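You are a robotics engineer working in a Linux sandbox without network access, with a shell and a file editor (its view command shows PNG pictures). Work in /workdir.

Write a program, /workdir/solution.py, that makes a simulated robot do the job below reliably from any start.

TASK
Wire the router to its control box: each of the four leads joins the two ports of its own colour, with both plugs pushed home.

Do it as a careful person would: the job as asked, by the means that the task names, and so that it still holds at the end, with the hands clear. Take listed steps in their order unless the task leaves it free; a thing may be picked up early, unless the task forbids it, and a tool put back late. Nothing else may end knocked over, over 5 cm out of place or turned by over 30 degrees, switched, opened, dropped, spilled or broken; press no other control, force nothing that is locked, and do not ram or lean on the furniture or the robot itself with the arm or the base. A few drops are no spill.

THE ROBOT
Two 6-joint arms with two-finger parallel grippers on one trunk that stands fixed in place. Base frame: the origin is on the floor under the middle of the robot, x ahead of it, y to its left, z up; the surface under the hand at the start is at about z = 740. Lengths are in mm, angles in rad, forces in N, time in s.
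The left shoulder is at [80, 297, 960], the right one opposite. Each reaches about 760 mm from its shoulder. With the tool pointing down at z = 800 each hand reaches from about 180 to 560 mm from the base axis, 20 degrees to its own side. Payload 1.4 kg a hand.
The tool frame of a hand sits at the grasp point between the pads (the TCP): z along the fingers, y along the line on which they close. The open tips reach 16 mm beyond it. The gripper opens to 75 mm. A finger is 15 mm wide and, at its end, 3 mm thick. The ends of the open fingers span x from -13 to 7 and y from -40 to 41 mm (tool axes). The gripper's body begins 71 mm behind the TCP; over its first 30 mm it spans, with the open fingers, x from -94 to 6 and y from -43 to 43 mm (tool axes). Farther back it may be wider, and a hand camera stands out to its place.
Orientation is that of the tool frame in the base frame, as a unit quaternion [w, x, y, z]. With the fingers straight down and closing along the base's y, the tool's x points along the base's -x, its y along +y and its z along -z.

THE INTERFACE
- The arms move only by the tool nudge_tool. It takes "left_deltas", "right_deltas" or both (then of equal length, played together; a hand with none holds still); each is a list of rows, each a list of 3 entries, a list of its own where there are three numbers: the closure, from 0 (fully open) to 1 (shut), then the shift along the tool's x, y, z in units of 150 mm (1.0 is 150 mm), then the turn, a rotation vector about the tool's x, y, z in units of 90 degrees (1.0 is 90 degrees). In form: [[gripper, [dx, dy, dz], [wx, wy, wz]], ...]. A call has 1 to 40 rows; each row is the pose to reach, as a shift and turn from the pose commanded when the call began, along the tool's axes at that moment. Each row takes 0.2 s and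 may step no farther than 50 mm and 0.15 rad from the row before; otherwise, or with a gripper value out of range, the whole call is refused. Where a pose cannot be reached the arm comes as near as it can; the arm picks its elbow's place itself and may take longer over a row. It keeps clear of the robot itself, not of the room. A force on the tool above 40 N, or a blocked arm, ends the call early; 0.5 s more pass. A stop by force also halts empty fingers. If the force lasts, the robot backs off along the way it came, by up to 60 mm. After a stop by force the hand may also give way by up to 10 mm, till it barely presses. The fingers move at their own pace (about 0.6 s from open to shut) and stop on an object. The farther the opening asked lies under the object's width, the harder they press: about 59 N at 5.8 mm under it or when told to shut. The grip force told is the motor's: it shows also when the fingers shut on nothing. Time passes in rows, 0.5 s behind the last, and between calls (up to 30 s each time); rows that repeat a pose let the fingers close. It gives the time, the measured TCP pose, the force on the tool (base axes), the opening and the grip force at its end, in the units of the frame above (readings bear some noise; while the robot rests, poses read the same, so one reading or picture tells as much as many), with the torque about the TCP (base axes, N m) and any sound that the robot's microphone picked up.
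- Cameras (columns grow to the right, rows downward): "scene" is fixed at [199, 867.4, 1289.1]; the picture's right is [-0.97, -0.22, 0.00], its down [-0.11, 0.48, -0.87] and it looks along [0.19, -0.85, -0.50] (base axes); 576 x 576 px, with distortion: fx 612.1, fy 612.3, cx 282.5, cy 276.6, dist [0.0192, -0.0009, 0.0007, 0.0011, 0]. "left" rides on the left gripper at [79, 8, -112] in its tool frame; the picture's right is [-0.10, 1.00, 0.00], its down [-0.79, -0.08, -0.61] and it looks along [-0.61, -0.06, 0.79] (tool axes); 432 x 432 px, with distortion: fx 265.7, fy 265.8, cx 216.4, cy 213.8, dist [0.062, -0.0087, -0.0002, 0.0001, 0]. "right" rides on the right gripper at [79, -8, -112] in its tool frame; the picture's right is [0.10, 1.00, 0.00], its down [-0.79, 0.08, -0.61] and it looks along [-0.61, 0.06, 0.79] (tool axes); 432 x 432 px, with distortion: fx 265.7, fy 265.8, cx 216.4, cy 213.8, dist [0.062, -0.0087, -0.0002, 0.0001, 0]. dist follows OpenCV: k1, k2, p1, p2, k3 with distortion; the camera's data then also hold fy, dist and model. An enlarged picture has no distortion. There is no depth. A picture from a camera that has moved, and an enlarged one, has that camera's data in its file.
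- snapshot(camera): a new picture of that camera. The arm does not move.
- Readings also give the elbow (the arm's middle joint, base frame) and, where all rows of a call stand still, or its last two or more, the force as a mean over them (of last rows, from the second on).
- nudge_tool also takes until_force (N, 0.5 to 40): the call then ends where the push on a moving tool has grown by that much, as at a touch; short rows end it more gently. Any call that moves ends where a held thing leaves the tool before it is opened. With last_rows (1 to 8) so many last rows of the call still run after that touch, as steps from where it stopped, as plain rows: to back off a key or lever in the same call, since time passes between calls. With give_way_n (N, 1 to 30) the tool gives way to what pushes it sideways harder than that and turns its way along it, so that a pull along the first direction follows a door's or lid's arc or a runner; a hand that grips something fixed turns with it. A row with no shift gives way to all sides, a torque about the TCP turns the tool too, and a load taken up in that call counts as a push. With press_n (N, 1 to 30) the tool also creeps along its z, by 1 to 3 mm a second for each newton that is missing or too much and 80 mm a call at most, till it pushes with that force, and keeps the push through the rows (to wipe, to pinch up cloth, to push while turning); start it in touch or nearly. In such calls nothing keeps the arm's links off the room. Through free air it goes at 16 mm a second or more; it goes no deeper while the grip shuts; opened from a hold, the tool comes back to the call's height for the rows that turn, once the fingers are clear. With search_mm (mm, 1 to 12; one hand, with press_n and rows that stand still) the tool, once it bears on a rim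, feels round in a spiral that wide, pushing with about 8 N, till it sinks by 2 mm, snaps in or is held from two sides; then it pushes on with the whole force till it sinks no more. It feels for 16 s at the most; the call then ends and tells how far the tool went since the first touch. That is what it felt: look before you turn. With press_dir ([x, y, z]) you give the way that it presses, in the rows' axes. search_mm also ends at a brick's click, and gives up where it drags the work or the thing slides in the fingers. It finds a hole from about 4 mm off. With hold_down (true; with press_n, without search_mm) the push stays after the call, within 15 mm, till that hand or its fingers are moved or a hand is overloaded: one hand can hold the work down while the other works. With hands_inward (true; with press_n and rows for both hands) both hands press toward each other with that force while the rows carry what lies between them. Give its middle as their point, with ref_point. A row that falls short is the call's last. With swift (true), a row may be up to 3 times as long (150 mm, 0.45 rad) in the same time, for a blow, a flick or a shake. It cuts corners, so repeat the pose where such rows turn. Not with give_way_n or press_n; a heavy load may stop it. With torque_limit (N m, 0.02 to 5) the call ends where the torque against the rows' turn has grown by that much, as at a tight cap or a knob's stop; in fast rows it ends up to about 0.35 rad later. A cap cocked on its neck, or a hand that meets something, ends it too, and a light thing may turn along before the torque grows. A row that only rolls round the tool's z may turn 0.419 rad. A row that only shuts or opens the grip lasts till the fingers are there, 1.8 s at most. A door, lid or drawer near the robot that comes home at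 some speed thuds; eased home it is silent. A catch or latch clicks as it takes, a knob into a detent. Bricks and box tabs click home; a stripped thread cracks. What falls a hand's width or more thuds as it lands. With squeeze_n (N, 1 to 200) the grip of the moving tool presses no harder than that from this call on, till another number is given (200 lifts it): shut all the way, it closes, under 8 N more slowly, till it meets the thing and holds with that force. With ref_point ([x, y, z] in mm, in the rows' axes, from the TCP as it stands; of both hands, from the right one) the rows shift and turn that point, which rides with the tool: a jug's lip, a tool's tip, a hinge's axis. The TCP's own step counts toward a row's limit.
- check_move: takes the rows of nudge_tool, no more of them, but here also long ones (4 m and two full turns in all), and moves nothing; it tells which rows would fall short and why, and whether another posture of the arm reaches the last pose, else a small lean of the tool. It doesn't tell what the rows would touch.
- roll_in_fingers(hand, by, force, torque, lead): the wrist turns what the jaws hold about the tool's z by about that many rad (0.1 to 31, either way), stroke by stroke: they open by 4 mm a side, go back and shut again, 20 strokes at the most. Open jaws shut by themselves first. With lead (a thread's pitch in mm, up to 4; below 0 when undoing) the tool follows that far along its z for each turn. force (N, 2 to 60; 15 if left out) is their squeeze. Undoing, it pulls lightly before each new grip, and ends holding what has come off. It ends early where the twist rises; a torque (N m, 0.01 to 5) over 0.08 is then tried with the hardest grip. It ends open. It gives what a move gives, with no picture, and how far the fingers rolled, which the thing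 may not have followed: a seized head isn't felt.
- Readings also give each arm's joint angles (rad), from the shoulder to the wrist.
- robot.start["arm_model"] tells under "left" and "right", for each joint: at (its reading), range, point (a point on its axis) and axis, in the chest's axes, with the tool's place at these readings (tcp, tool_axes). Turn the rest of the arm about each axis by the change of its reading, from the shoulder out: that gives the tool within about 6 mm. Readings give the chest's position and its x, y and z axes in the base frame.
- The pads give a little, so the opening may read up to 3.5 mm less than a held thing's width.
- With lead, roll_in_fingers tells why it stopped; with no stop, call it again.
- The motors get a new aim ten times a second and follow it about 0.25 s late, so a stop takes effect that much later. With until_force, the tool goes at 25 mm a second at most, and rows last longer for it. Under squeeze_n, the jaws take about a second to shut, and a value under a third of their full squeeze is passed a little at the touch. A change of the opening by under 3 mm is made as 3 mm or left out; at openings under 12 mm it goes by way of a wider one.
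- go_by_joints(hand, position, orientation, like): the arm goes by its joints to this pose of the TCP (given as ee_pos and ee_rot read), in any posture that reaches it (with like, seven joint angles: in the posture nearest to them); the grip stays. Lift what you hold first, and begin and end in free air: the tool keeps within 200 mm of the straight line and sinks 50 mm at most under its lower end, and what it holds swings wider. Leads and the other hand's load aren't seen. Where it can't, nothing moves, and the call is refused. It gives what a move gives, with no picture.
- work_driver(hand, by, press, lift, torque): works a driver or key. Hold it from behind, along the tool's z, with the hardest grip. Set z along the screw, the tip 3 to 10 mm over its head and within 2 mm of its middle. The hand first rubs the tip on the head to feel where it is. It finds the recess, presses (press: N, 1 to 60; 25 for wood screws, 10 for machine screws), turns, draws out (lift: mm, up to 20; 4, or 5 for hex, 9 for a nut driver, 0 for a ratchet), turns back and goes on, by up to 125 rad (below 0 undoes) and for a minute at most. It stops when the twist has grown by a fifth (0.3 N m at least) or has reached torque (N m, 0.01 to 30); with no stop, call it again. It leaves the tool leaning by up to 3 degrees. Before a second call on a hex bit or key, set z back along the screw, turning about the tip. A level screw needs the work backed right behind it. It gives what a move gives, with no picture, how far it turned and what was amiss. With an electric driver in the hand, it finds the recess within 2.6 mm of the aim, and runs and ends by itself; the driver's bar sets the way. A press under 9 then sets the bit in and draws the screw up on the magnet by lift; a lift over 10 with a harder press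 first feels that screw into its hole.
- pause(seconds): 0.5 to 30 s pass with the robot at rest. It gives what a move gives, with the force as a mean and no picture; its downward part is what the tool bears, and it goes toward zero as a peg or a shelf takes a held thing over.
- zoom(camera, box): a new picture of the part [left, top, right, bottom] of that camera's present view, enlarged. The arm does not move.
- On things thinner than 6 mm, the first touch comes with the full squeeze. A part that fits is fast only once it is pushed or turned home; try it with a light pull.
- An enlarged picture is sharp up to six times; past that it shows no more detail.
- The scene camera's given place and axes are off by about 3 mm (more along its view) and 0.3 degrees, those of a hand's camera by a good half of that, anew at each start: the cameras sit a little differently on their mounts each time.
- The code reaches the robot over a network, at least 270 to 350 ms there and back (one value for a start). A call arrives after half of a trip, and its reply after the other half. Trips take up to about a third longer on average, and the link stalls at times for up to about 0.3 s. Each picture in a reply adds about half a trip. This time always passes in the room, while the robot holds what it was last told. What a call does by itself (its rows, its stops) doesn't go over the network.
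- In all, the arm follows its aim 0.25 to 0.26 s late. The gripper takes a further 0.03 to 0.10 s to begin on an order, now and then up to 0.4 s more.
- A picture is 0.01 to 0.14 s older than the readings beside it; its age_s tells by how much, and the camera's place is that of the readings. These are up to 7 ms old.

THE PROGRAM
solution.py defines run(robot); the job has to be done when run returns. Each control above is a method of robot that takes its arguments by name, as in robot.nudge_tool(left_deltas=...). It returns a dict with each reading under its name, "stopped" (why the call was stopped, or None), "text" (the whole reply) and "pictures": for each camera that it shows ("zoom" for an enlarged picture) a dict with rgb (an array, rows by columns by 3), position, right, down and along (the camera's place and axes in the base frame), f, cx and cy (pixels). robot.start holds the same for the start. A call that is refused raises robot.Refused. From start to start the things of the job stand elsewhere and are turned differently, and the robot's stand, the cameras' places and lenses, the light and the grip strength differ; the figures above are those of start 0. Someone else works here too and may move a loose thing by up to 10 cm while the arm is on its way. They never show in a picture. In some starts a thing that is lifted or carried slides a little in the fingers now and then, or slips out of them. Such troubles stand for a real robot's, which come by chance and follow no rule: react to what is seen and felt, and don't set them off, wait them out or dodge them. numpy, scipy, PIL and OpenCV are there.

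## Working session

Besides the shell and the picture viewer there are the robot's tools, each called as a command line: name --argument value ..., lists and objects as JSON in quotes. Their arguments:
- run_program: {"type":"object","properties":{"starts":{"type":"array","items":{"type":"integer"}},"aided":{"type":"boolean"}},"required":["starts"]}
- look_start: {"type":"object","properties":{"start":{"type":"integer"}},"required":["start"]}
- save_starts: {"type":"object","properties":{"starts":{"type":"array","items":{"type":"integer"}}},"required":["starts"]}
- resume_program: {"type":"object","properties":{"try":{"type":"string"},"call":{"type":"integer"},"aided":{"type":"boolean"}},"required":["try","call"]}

Start 0 reads:
time: 0.0
left_ee_pos: [305.5, 252.9, 994.1]
left_ee_rot: [0.003, 0.001, 1.0, 0.003]
left_contact_force: [0.1, -0.8, -0.1]
left_moment: [0.0, 0.03, 0.01]
left_width: 75.0
left_grasp_force: 0.0
left_joint angles: [0.164, 0.077, 0.0, 1.689, 1.372, 1.576, 0.164]
left_elbow: [100.2, 293.0, 1223.0]
right_ee_pos: [294.7, -407.4, 992.1]
right_ee_rot: [-0.009, 0.004, 1.0, -0.002]
right_contact_force: [0.4, 0.4, -0.5]
right_moment: [-0.01, 0.0, 0.01]
right_width: 75.0
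right_grasp_force: 0.1
right_joint angles: [-0.363, 0.115, 0.0, 1.658, 1.384, 1.581, -0.354]
right_elbow: [107.0, -318.0, 1222.1]
chest position: [-0.1, 0.1, 959.8]
chest axes: [[1.0, 0.0, 0.0], [0.0, 1.0, 0.0], [0.0, 0.0, 1.0]]
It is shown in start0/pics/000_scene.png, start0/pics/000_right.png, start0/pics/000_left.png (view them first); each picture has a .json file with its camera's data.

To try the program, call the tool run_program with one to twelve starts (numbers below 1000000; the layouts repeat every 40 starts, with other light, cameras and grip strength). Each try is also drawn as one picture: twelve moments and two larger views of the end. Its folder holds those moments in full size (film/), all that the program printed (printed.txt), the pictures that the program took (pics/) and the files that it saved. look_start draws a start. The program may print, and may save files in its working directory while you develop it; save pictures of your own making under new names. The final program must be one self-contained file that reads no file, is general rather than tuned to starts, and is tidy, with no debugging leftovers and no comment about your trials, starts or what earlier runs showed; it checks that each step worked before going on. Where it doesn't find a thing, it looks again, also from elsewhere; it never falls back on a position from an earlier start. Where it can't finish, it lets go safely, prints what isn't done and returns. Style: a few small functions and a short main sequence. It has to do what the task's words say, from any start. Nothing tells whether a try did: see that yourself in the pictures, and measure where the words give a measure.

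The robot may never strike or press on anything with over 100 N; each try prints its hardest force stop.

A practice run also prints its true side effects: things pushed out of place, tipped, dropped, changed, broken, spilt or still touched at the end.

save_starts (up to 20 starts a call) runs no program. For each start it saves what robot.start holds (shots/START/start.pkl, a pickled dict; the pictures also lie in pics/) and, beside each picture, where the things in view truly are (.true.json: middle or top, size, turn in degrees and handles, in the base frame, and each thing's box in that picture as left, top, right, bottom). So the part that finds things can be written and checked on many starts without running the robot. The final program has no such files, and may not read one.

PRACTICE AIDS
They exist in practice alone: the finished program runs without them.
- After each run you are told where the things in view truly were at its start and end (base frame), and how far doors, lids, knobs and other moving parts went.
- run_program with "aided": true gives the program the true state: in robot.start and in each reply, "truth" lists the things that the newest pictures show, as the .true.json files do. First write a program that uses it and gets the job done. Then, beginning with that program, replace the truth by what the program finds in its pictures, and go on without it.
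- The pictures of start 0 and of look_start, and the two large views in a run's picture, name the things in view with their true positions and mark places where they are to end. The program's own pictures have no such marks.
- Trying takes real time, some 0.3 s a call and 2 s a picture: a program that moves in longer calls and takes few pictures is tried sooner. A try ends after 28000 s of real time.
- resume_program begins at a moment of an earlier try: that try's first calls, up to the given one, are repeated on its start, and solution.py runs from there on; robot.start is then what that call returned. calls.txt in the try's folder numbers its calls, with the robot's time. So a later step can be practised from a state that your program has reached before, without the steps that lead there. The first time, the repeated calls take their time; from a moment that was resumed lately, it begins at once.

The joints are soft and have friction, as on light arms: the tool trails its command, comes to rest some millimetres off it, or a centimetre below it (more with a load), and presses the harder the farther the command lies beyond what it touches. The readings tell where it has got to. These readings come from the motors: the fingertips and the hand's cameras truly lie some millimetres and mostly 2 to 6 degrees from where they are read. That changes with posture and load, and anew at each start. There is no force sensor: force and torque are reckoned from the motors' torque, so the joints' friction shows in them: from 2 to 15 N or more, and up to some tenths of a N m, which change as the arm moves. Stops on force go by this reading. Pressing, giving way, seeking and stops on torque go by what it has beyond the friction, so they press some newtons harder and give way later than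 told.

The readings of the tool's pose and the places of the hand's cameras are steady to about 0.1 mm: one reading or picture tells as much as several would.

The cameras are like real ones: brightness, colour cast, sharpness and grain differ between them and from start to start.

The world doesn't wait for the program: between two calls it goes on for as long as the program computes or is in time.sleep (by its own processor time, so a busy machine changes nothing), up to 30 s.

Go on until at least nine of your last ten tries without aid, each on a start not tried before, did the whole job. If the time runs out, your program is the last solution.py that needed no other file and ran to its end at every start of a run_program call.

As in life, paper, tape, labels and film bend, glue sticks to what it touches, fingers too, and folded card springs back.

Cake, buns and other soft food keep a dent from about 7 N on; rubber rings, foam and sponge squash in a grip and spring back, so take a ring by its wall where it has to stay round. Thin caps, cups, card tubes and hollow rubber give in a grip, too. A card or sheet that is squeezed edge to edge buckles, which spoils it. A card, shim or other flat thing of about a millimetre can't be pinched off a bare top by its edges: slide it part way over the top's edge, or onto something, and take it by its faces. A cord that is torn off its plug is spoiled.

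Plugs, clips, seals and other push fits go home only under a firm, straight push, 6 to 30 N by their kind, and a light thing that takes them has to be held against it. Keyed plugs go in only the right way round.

```bash
cd /workdir; ls -laR . | head -50; cat start0/pics/*.json; nproc; free -g; python3 -c "import cv2, scipy, numpy, sys; print(cv2.__version__, scipy.__version__, numpy.__version__, sys.version)"; pip list 2>/dev/null
```

```text
.:
total 16
drwxr-xr-x  4 agent agent 4096 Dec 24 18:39 .
drwxr-xr-x 22 root  root  4096 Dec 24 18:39 ..
drwxr-xr-x  2 agent agent 4096 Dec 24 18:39 pics
drwxr-xr-x  3 agent agent 4096 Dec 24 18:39 start0

./pics:
total 8
drwxr-xr-x 2 agent agent 4096 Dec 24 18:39 .
drwxr-xr-x 4 agent agent 4096 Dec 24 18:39 ..

./start0:
total 12
drwxr-xr-x 3 agent agent 4096 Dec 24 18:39 .
drwxr-xr-x 4 agent agent 4096 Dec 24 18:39 ..
drwxr-xr-x 2 agent agent 4096 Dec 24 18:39 pics

./start0/pics:
total 1016
drwxr-xr-x 2 agent agent   4096 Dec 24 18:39 .
drwxr-xr-x 3 agent agent   4096 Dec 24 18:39 ..
-rw-r--r-- 1 agent agent    274 Jan  1  1970 000_left.json
-rw-r--r-- 1 agent agent 274039 Jan  1  1970 000_left.png
-rw-r--r-- 1 agent agent    276 Jan  1  1970 000_right.json
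-rw-r--r-- 1 agent agent 270539 Jan  1  1970 000_right.png
-rw-r--r-- 1 agent agent    272 Jan  1  1970 000_scene.json
-rw-r--r-- 1 agent agent 470864 Jan  1  1970 000_scene.png
{"position": [224.8, 260.6, 1106.5], "right": [0.0979, 0.9952, 0.0059], "down": [0.7832, -0.0806, 0.6165], "along": [0.614, -0.0556, -0.7873], "f": 265.7, "cx": 216.4, "cy": 213.8, "fy": 265.8, "dist": [0.062, -0.0087, -0.0002, 0.0001, 0], "model": "radial", "age_s": 0.032}{"position": [217.3, -414.5, 1106.7], "right": [-0.0896, 0.9959, -0.0016], "down": [0.7975, 0.0727, 0.5989], "along": [0.5966, 0.0523, -0.8008], "f": 265.7, "cx": 216.4, "cy": 213.8, "fy": 265.8, "dist": [0.062, -0.0087, -0.0002, 0.0001, 0], "model": "radial", "age_s": 0.047}{"position": [199.0, 867.4, 1289.1], "right": [-0.975, -0.222, 0.0], "down": [-0.1102, 0.484, -0.8681], "along": [0.1927, -0.8465, -0.4964], "f": 612.1, "cx": 282.5, "cy": 276.6, "fy": 612.3, "dist": [0.0192, -0.0009, 0.0007, 0.0011, 0], "model": "radial", "age_s": 0.021}2
               total        used        free      shared  buff/cache   available
Mem:               3           0           3           0           0           3
Swap:              0           0           0
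4.12.0 1.16.1 2.3.5 3.13.15 (main, Aug  5 2026, 12:25:43) [GCC 15.3.0]
```

View /workdir/start0/pics/000_scene.png

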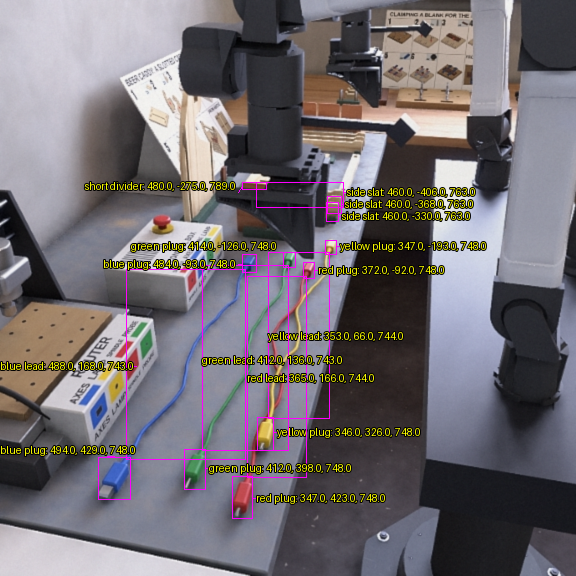

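View /workdir/start0/pics/000_left.png

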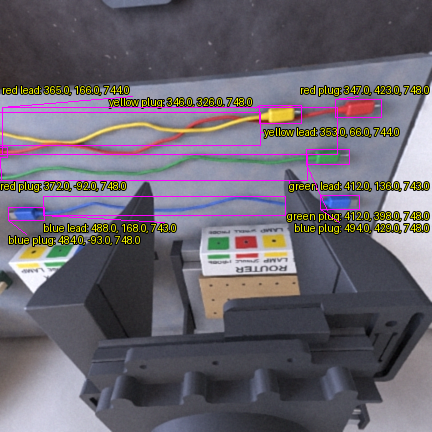

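View /workdir/start0/pics/000_right.png

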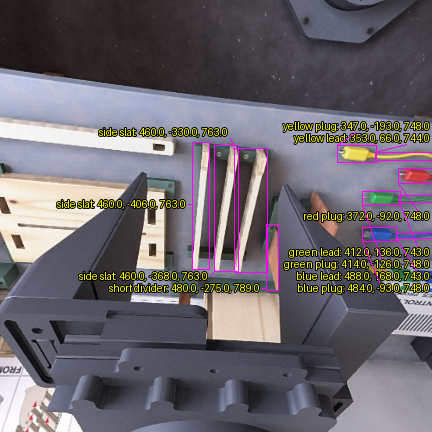

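save_starts --starts '[0,1,2,3,4,5,6,7,8,9,10,11,12,13,14,15,16,17,18,19]'

```text
shots/0: start.pkl, pics/000_scene.true.json, pics/000_right.true.json, pics/000_left.true.json
shots/1: start.pkl, pics/000_scene.true.json, pics/000_right.true.json, pics/000_left.true.json
shots/2: start.pkl, pics/000_scene.true.json, pics/000_right.true.json, pics/000_left.true.json
shots/3: start.pkl, pics/000_scene.true.json, pics/000_right.true.json, pics/000_left.true.json
shots/4: start.pkl, pics/000_scene.true.json, pics/000_right.true.json, pics/000_left.true.json
shots/5: start.pkl, pics/000_scene.true.json, pics/000_right.true.json, pics/000_left.true.json
shots/6: start.pkl, pics/000_scene.true.json, pics/000_right.true.json, pics/000_left.true.json
shots/7: start.pkl, pics/000_scene.true.json, pics/000_right.true.json, pics/000_left.true.json
shots/8: start.pkl, pics/000_scene.true.json, pics/000_right.true.json, pics/000_left.true.json
shots/9: start.pkl, pics/000_scene.true.json, pics/000_right.true.json, pics/000_left.true.json
shots/10: start.pkl, pics/000_scene.true.json, pics/000_right.true.json, pics/000_left.true.json
shots/11: start.pkl, pics/000_scene.true.json, pics/000_right.true.json, pics/000_left.true.json
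shots/12: start.pkl, pics/000_scene.true.json, pics/000_right.true.json, pics/000_left.true.json
shots/13: start.pkl, pics/000_scene.true.json, pics/000_right.true.json, pics/000_left.true.json
shots/14: start.pkl, pics/000_scene.true.json, pics/000_right.true.json, pics/000_left.true.json
shots/15: start.pkl, pics/000_scene.true.json, pics/000_right.true.json, pics/000_left.true.json
shots/16: start.pkl, pics/000_scene.true.json, pics/000_right.true.json, pics/000_left.true.json
shots/17: start.pkl, pics/000_scene.true.json, pics/000_right.true.json, pics/000_left.true.json
shots/18: start.pkl, pics/000_scene.true.json, pics/000_right.true.json, pics/000_left.true.json
shots/19: start.pkl, pics/000_scene.true.json, pics/000_right.true.json, pics/000_left.true.json
```

look_start --start 1

```text
time: 0.0
left_ee_pos: [329.4, 220.8, 995.0]
left_ee_rot: [0.004, 0.004, 1.0, 0.003]
left_contact_force: [0.5, 0.7, -0.9]
left_moment: [0.04, 0.0, 0.04]
left_width: 75.1
left_grasp_force: 0.1
left_joint angles: [0.251, 0.19, 0.0, 1.557, 1.388, 1.578, 0.246]
left_elbow: [127.9, 282.9, 1219.1]
right_ee_pos: [267.2, -51.7, 995.5]
right_ee_rot: [0.003, -0.005, 1.0, 0.0]
right_contact_force: [0.4, -0.4, -0.2]
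right_moment: [0.01, -0.03, 0.02]
right_width: 75.1
right_grasp_force: 0.1
right_joint angles: [0.782, 0.314, 0.0, 1.398, 1.424, 1.574, 0.77]
right_elbow: [131.9, -228.9, 1211.1]
chest position: [-0.1, 0.2, 960.1]
chest axes: [[1.0, 0.0, 0.0], [0.0, 1.0, 0.0], [0.0, 0.0, 1.0]]
pictures: runs/002_start1/pics/000_scene.png, runs/002_start1/pics/000_right.png, runs/002_start1/pics/000_left.png
```

```bash
cd /workdir; ls -R shots/0 runs; cat shots/0/pics/000_scene.true.json; echo; cat shots/0/pics/000_left.true.json; echo; python3 -c "
import pickle
s=pickle.load(open('shots/0/start.pkl','rb'))
for k,v in s.items():
    if k=='pictures':
        for c,p in v.items(): print(c,{a:(b if a!='rgb' else b.shape) for a,b in p.items()})
    else: print(k,repr(v))
"
```

```text
runs:
002_start1

runs/002_start1:
pics

runs/002_start1/pics:
000_left.json
000_left.png
000_right.json
000_right.png
000_scene.json
000_scene.png

shots/0:
pics
start.pkl

shots/0/pics:
000_left.json
000_left.png
000_left.true.json
000_right.json
000_right.png
000_right.true.json
000_scene.json
000_scene.png
000_scene.true.json
{"time_s": 0.0, "things": [{"name": "yellow lead", "centre": [353.0, 66.0, 744.0], "corners": [[347.0, 302.0, 748.0], [347.0, 302.0, 748.0], [347.0, -169.0, 748.0], [347.0, -169.0, 748.0]], "top_z": 748.0, "box": [268, 252, 329, 418]}, {"name": "yellow plug", "centre": [346.0, 326.0, 748.0], "size": [16.0, 16.0, 54.0], "yaw": 3.0, "tilt": 90, "foot_top_z": [740.0, 756.0], "box": [257, 417, 273, 450]}, {"name": "yellow plug", "centre": [347.0, -193.0, 748.0], "size": [16.0, 16.0, 54.0], "yaw": 178.0, "tilt": 90, "foot_top_z": [740.0, 756.0], "box": [325, 240, 336, 254]}, {"name": "red lead", "centre": [365.0, 166.0, 744.0], "corners": [[348.0, 398.0, 748.0], [348.0, 398.0, 748.0], [373.0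, -67.0, 748.0], [373.0, -67.0, 748.0]], "top_z": 748.0, "box": [247, 276, 306, 477]}, {"name": "red plug", "centre": [347.0, 423.0, 748.0], "size": [16.0, 16.0, 54.0], "yaw": 2.0, "tilt": 90, "foot_top_z": [740.0, 756.0], "box": [232, 476, 252, 518]}, {"name": "red plug", "centre": [372.0, -92.0, 748.0], "size": [16.0, 16.0, 54.0], "yaw": 178.0, "tilt": 90, "foot_top_z": [740.0, 756.0], "box": [303, 262, 314, 278]}, {"name": "green lead", "centre": [412.0, 136.0, 743.0], "corners": [[412.0, 371.0, 748.0], [412.0, 371.0, 748.0], [414.0, -99.0, 748.0], [414.0, -99.0, 748.0]], "top_z": 748.0, "box": [202, 265, 288, 450]}, {"name": "green plug", "centre": [412.0, 398.0, 748.0], "size": [16.0, 16.0, 58.0], "yaw": 0.0, "tilt": 90, "foot_top_z": [740.0, 756.0], "box": [184, 449, 205, 489]}, {"name": "green plug", "centre": [414.0, -126.0, 748.0], "size": [16.0, 16.0, 58.0], "yaw": -180.0, "tilt": 90, "foot_top_z": [740.0, 756.0], "box": [283, 252, 295, 267]}, {"name": "blue lead", "centre": [488.0, 168.0, 743.0], "corners": [[494.0, 403.0, 748.0], [494.0, 403.0, 748.0], [485.0, -67.0, 748.0], [485.0, -67.0, 748.0]], "top_z": 748.0, "box": [126, 269, 245, 459]}, {"name": "blue plug", "centre": [494.0, 429.0, 748.0], "size": [18.0, 16.0, 57.0], "yaw": -1.0, "tilt": 90, "foot_top_z": [740.0, 756.0], "box": [98, 457, 130, 499]}, {"name": "blue plug", "centre": [484.0, -93.0, 748.0], "size": [18.0, 16.0, 57.0], "yaw": 179.0, "tilt": 90, "foot_top_z": [740.0, 756.0], "box": [242, 254, 256, 272]}, {"name": "side slat", "centre": [460.0, -406.0, 763.0], "size": [215.0, 9.0, 38.0], "yaw": 0.0, "tilt": 0, "foot_top_z": [744.0, 782.0], "box": [256, 182, 343, 207]}, {"name": "side slat", "centre": [460.0, -368.0, 763.0], "size": [215.0, 9.0, 38.0], "yaw": 0.0, "tilt": 0, "foot_top_z": [744.0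, 782.0], "box": [327, 196, 341, 213]}, {"name": "side slat", "centre": [460.0, -330.0, 763.0], "size": [215.0, 9.0, 38.0], "yaw": 0.0, "tilt": 0, "foot_top_z": [744.0, 782.0], "box": [326, 202, 338, 221]}, {"name": "short divider", "centre": [480.0, -275.0, 789.0], "size": [132.0, 5.0, 90.0], "yaw": 0.0, "tilt": 0, "foot_top_z": [744.0, 834.0], "box": [242, 182, 266, 189]}]}
{"time_s": 0.0, "things": [{"name": "yellow lead", "centre": [353.0, 66.0, 744.0], "corners": [[347.0, 302.0, 748.0], [347.0, 302.0, 748.0], [347.0, -169.0, 748.0], [347.0, -169.0, 748.0]], "top_z": 748.0, "box": [-5, 112, 260, 145]}, {"name": "yellow plug", "centre": [346.0, 326.0, 748.0], "size": [16.0, 16.0, 54.0], "yaw": 3.0, "tilt": 90, "foot_top_z": [740.0, 756.0], "box": [259, 105, 301, 123]}, {"name": "yellow plug", "centre": [347.0, -193.0, 748.0], "size": [16.0, 16.0, 54.0], "yaw": 178.0, "tilt": 90, "foot_top_z": [740.0, 756.0]}, {"name": "red lead", "centre": [365.0, 166.0, 744.0], "corners": [[348.0, 398.0, 748.0], [348.0, 398.0, 748.0], [373.0, -67.0, 748.0], [373.0, -67.0, 748.0]], "top_z": 748.0, "box": [2, 107, 337, 154]}, {"name": "red plug", "centre": [347.0, 423.0, 748.0], "size": [16.0, 16.0, 54.0], "yaw": 2.0, "tilt": 90, "foot_top_z": [740.0, 756.0], "box": [335, 99, 381, 117]}, {"name": "red plug", "centre": [372.0, -92.0, 748.0], "size": [16.0, 16.0, 54.0], "yaw": 178.0, "tilt": 90, "foot_top_z": [740.0, 756.0], "box": [-4, 147, 7, 157]}, {"name": "green lead", "centre": [412.0, 136.0, 743.0], "corners": [[412.0, 371.0, 748.0], [412.0, 371.0, 748.0], [414.0, -99.0, 748.0], [414.0, -99.0, 748.0]], "top_z": 748.0, "box": [-1, 154, 307, 180]}, {"name": "green plug", "centre": [412.0, 398.0, 748.0], "size": [16.0, 16.0, 58.0], "yaw": 0.0, "tilt": 90, "foot_top_z": [740.0, 756.0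], "box": [306, 149, 349, 164]}, {"name": "green plug", "centre": [414.0, -126.0, 748.0], "size": [16.0, 16.0, 58.0], "yaw": -180.0, "tilt": 90, "foot_top_z": [740.0, 756.0]}, {"name": "blue lead", "centre": [488.0, 168.0, 743.0], "corners": [[494.0, 403.0, 748.0], [494.0, 403.0, 748.0], [485.0, -67.0, 748.0], [485.0, -67.0, 748.0]], "top_z": 748.0, "box": [43, 196, 285, 215]}, {"name": "blue plug", "centre": [494.0, 429.0, 748.0], "size": [18.0, 16.0, 57.0], "yaw": -1.0, "tilt": 90, "foot_top_z": [740.0, 756.0], "box": [320, 195, 359, 209]}, {"name": "blue plug", "centre": [484.0, -93.0, 748.0], "size": [18.0, 16.0, 57.0], "yaw": 179.0, "tilt": 90, "foot_top_z": [740.0, 756.0], "box": [8, 207, 44, 220]}, {"name": "side slat", "centre": [460.0, -406.0, 763.0], "size": [215.0, 9.0, 38.0], "yaw": 0.0, "tilt": 0, "foot_top_z": [744.0, 782.0]}, {"name": "side slat", "centre": [460.0, -368.0, 763.0], "size": [215.0, 9.0, 38.0], "yaw": 0.0, "tilt": 0, "foot_top_z": [744.0, 782.0]}, {"name": "side slat", "centre": [460.0, -330.0, 763.0], "size": [215.0, 9.0, 38.0], "yaw": 0.0, "tilt": 0, "foot_top_z": [744.0, 782.0]}, {"name": "short divider", "centre": [480.0, -275.0, 789.0], "size": [132.0, 5.0, 90.0], "yaw": 0.0, "tilt": 0, "foot_top_z": [744.0, 834.0]}]}
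stopped None
text 'time: 0.0\nleft_ee_pos: [305.5, 252.9, 994.1]\nleft_ee_rot: [0.003, 0.001, 1.0, 0.003]\nleft_contact_force: [0.1, -0.8, -0.1]\nleft_moment: [0.0, 0.03, 0.01]\nleft_width: 75.0\nleft_grasp_force: 0.0\nleft_joint angles: [0.164, 0.077, 0.0, 1.689, 1.372, 1.576, 0.164]\nleft_elbow: [100.2, 293.0, 1223.0]\nright_ee_pos: [294.7, -407.4, 992.1]\nright_ee_rot: [-0.009, 0.004, 1.0, -0.002]\nright_contact_force: [0.4, 0.4, -0.5]\nright_moment: [-0.01, 0.0, 0.01]\nright_width: 75.0\nright_grasp_force: 0.1\nright_joint angles: [-0.363, 0.115, 0.0, 1.658, 1.384, 1.581, -0.354]\nright_elbow: [107.0, -318.0, 1222.1]\nchest position: [-0.1, 0.1, 959.8]\nchest axes: [[1.0, 0.0, 0.0], [0.0, 1.0, 0.0], [0.0, 0.0, 1.0]]'
time 0.0
left_ee_pos [305.5, 252.9, 994.1]
left_ee_rot [0.003, 0.001, 1.0, 0.003]
left_contact_force [0.1, -0.8, -0.1]
left_moment [0.0, 0.03, 0.01]
left_width 75.0
left_grasp_force 0.0
left_joint angles [0.164, 0.077, 0.0, 1.689, 1.372, 1.576, 0.164]
left_elbow [100.2, 293.0, 1223.0]
right_ee_pos [294.7, -407.4, 992.1]
right_ee_rot [-0.009, 0.004, 1.0, -0.002]
right_contact_force [0.4, 0.4, -0.5]
right_moment [-0.01, 0.0, 0.01]
right_width 75.0
right_grasp_force 0.1
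right_joint angles [-0.363, 0.115, 0.0, 1.658, 1.384, 1.581, -0.354]
right_elbow [107.0, -318.0, 1222.1]
chest position [-0.1, 0.1, 959.8]
chest axes [[1.0, 0.0, 0.0], [0.0, 1.0, 0.0], [0.0, 0.0, 1.0]]
scene {'position': array([ 199. ,  867.4, 1289.1]), 'right': array([-0.975, -0.222,  0.   ]), 'down': array([-0.1102,  0.484 , -0.8681]), 'along': array([ 0.1927, -0.8465, -0.4964]), 'f': 612.1, 'cx': 282.5, 'cy': 276.6, 'fy': 612.3, 'dist': array([ 0.0192, -0.0009,  0.0007,  0.0011,  0.    ]), 'model': 'radial', 'age_s': 0.021, 'rgb': (576, 576, 3)}
right {'position': array([ 217.3, -414.5, 1106.7]), 'right': array([-0.0896,  0.9959, -0.0016]), 'down': array([0.7975, 0.0727, 0.5989]), 'along': array([ 0.5966,  0.0523, -0.8008]), 'f': 265.7, 'cx': 216.4, 'cy': 213.8, 'fy': 265.8, 'dist': array([ 0.062 , -0.0087, -0.0002,  0.0001,  0.    ]), 'model': 'radial', 'age_s': 0.047, 'rgb': (432, 432, 3)}
left {'position': array([ 224.8,  260.6, 1106.5]), 'right': array([0.0979, 0.9952, 0.0059]), 'down': array([ 0.7832, -0.0806,  0.6165]), 'along': array([ 0.614 , -0.0556, -0.7873]), 'f': 265.7, 'cx': 216.4, 'cy': 213.8, 'fy': 265.8, 'dist': array([ 0.062 , -0.0087, -0.0002,  0.0001,  0.    ]), 'model': 'radial', 'age_s': 0.032, 'rgb': (432, 432, 3)}
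arm_model {'left': {'at': [0.16458, 0.07627, 0.0, 1.68948, 1.37131, 1.57638, 0.16336], 'range': [[-2.58309, 3.01942], [-1.53589, 2.05949], [0.0, 0.0], [0.03491, 3.05433], [-1.53589, 1.53589], [0.03491, 3.10669], [-2.05949, 2.05949]], 'point': [[60.0, 300.0, -40.9], [79.7, 296.7, 0.0], [79.7, 296.7, 0.0], [99.6, 293.4, 263.2], [348.2, 252.1, 274.6], [387.5, 245.6, 200.8], [348.7, 252.2, 165.3]], 'axis': [[0.0, 0.0, -1.0], [0.1639, 0.9865, 0.0], [0.0, 0.0, 0.0], [0.1639, 0.9865, 0.0], [0.1639, 0.9865, 0.0], [0.9865, -0.1639, 0.0045], [-0.0053, -0.0047, 1.0]], 'slides': [False, False, False, False, False, False, False], 'tcp': [305.4, 252.9, 34.1], 'tool_axes': [[-1.0, 0.0013, -0.0053], [0.0013, 1.0, 0.0047], [0.0053, 0.0047, -1.0]]}, 'right': {'at': [-0.36303, 0.11519, 0.0, 1.65806, 1.38317, 1.58057, -0.3543], 'range': [[-2.58309, 3.01942], [-1.53589, 2.05949], [0.0, 0.0], [0.03491, 3.05433], [-1.53589, 1.53589], [0.03491, 3.10669], [-2.05949, 2.05949]], 'point': [[60.0, -300.0, -40.9], [78.7, -307.1, 0.0], [78.7, -307.1, 0.0], [107.1, -317.8, 262.3], [342.7, -407.4, 271.8], [378.6, -421.0, 197.2], [341.1, -407.1, 162.5]], 'axis': [[0.0, 0.0, 1.0], [0.3551, 0.9348, 0.0], [0.0, 0.0, 0.0], [0.3551, 0.9348, 0.0], [0.3551, 0.9348, 0.0], [-0.9347, 0.3551, 0.0148], [-0.0173, -0.0038, -0.9998]], 'slides': [False, False, False, False, False, False, False], 'tcp': [294.8, -407.2, 32.3], 'tool_axes': [[-0.9998, 0.0087, 0.0172], [0.0086, 1.0, -0.004], [-0.0173, -0.0038, -0.9998]]}}
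```

save_starts --starts '[20,21,22,23,24,25,26,27,28,29,30,31,32,33,34,35,36,37,38,39]'

```text
shots/20: start.pkl, pics/000_scene.true.json, pics/000_right.true.json, pics/000_left.true.json
shots/21: start.pkl, pics/000_scene.true.json, pics/000_right.true.json, pics/000_left.true.json
shots/22: start.pkl, pics/000_scene.true.json, pics/000_right.true.json, pics/000_left.true.json
shots/23: start.pkl, pics/000_scene.true.json, pics/000_right.true.json, pics/000_left.true.json
shots/24: start.pkl, pics/000_scene.true.json, pics/000_right.true.json, pics/000_left.true.json
shots/25: start.pkl, pics/000_scene.true.json, pics/000_right.true.json, pics/000_left.true.json
shots/26: start.pkl, pics/000_scene.true.json, pics/000_right.true.json, pics/000_left.true.json
shots/27: start.pkl, pics/000_scene.true.json, pics/000_right.true.json, pics/000_left.true.json
shots/28: start.pkl, pics/000_scene.true.json, pics/000_right.true.json, pics/000_left.true.json
shots/29: start.pkl, pics/000_scene.true.json, pics/000_right.true.json, pics/000_left.true.json
shots/30: start.pkl, pics/000_scene.true.json, pics/000_right.true.json, pics/000_left.true.json
shots/31: start.pkl, pics/000_scene.true.json, pics/000_right.true.json, pics/000_left.true.json
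shots/32: start.pkl, pics/000_scene.true.json, pics/000_right.true.json, pics/000_left.true.json
shots/33: start.pkl, pics/000_scene.true.json, pics/000_right.true.json, pics/000_left.true.json
shots/34: start.pkl, pics/000_scene.true.json, pics/000_right.true.json, pics/000_left.true.json
shots/35: start.pkl, pics/000_scene.true.json, pics/000_right.true.json, pics/000_left.true.json
shots/36: start.pkl, pics/000_scene.true.json, pics/000_right.true.json, pics/000_left.true.json
shots/37: start.pkl, pics/000_scene.true.json, pics/000_right.true.json, pics/000_left.true.json
shots/38: start.pkl, pics/000_scene.true.json, pics/000_right.true.json, pics/000_left.true.json
shots/39: start.pkl, pics/000_scene.true.json, pics/000_right.true.json, pics/000_left.true.json
```

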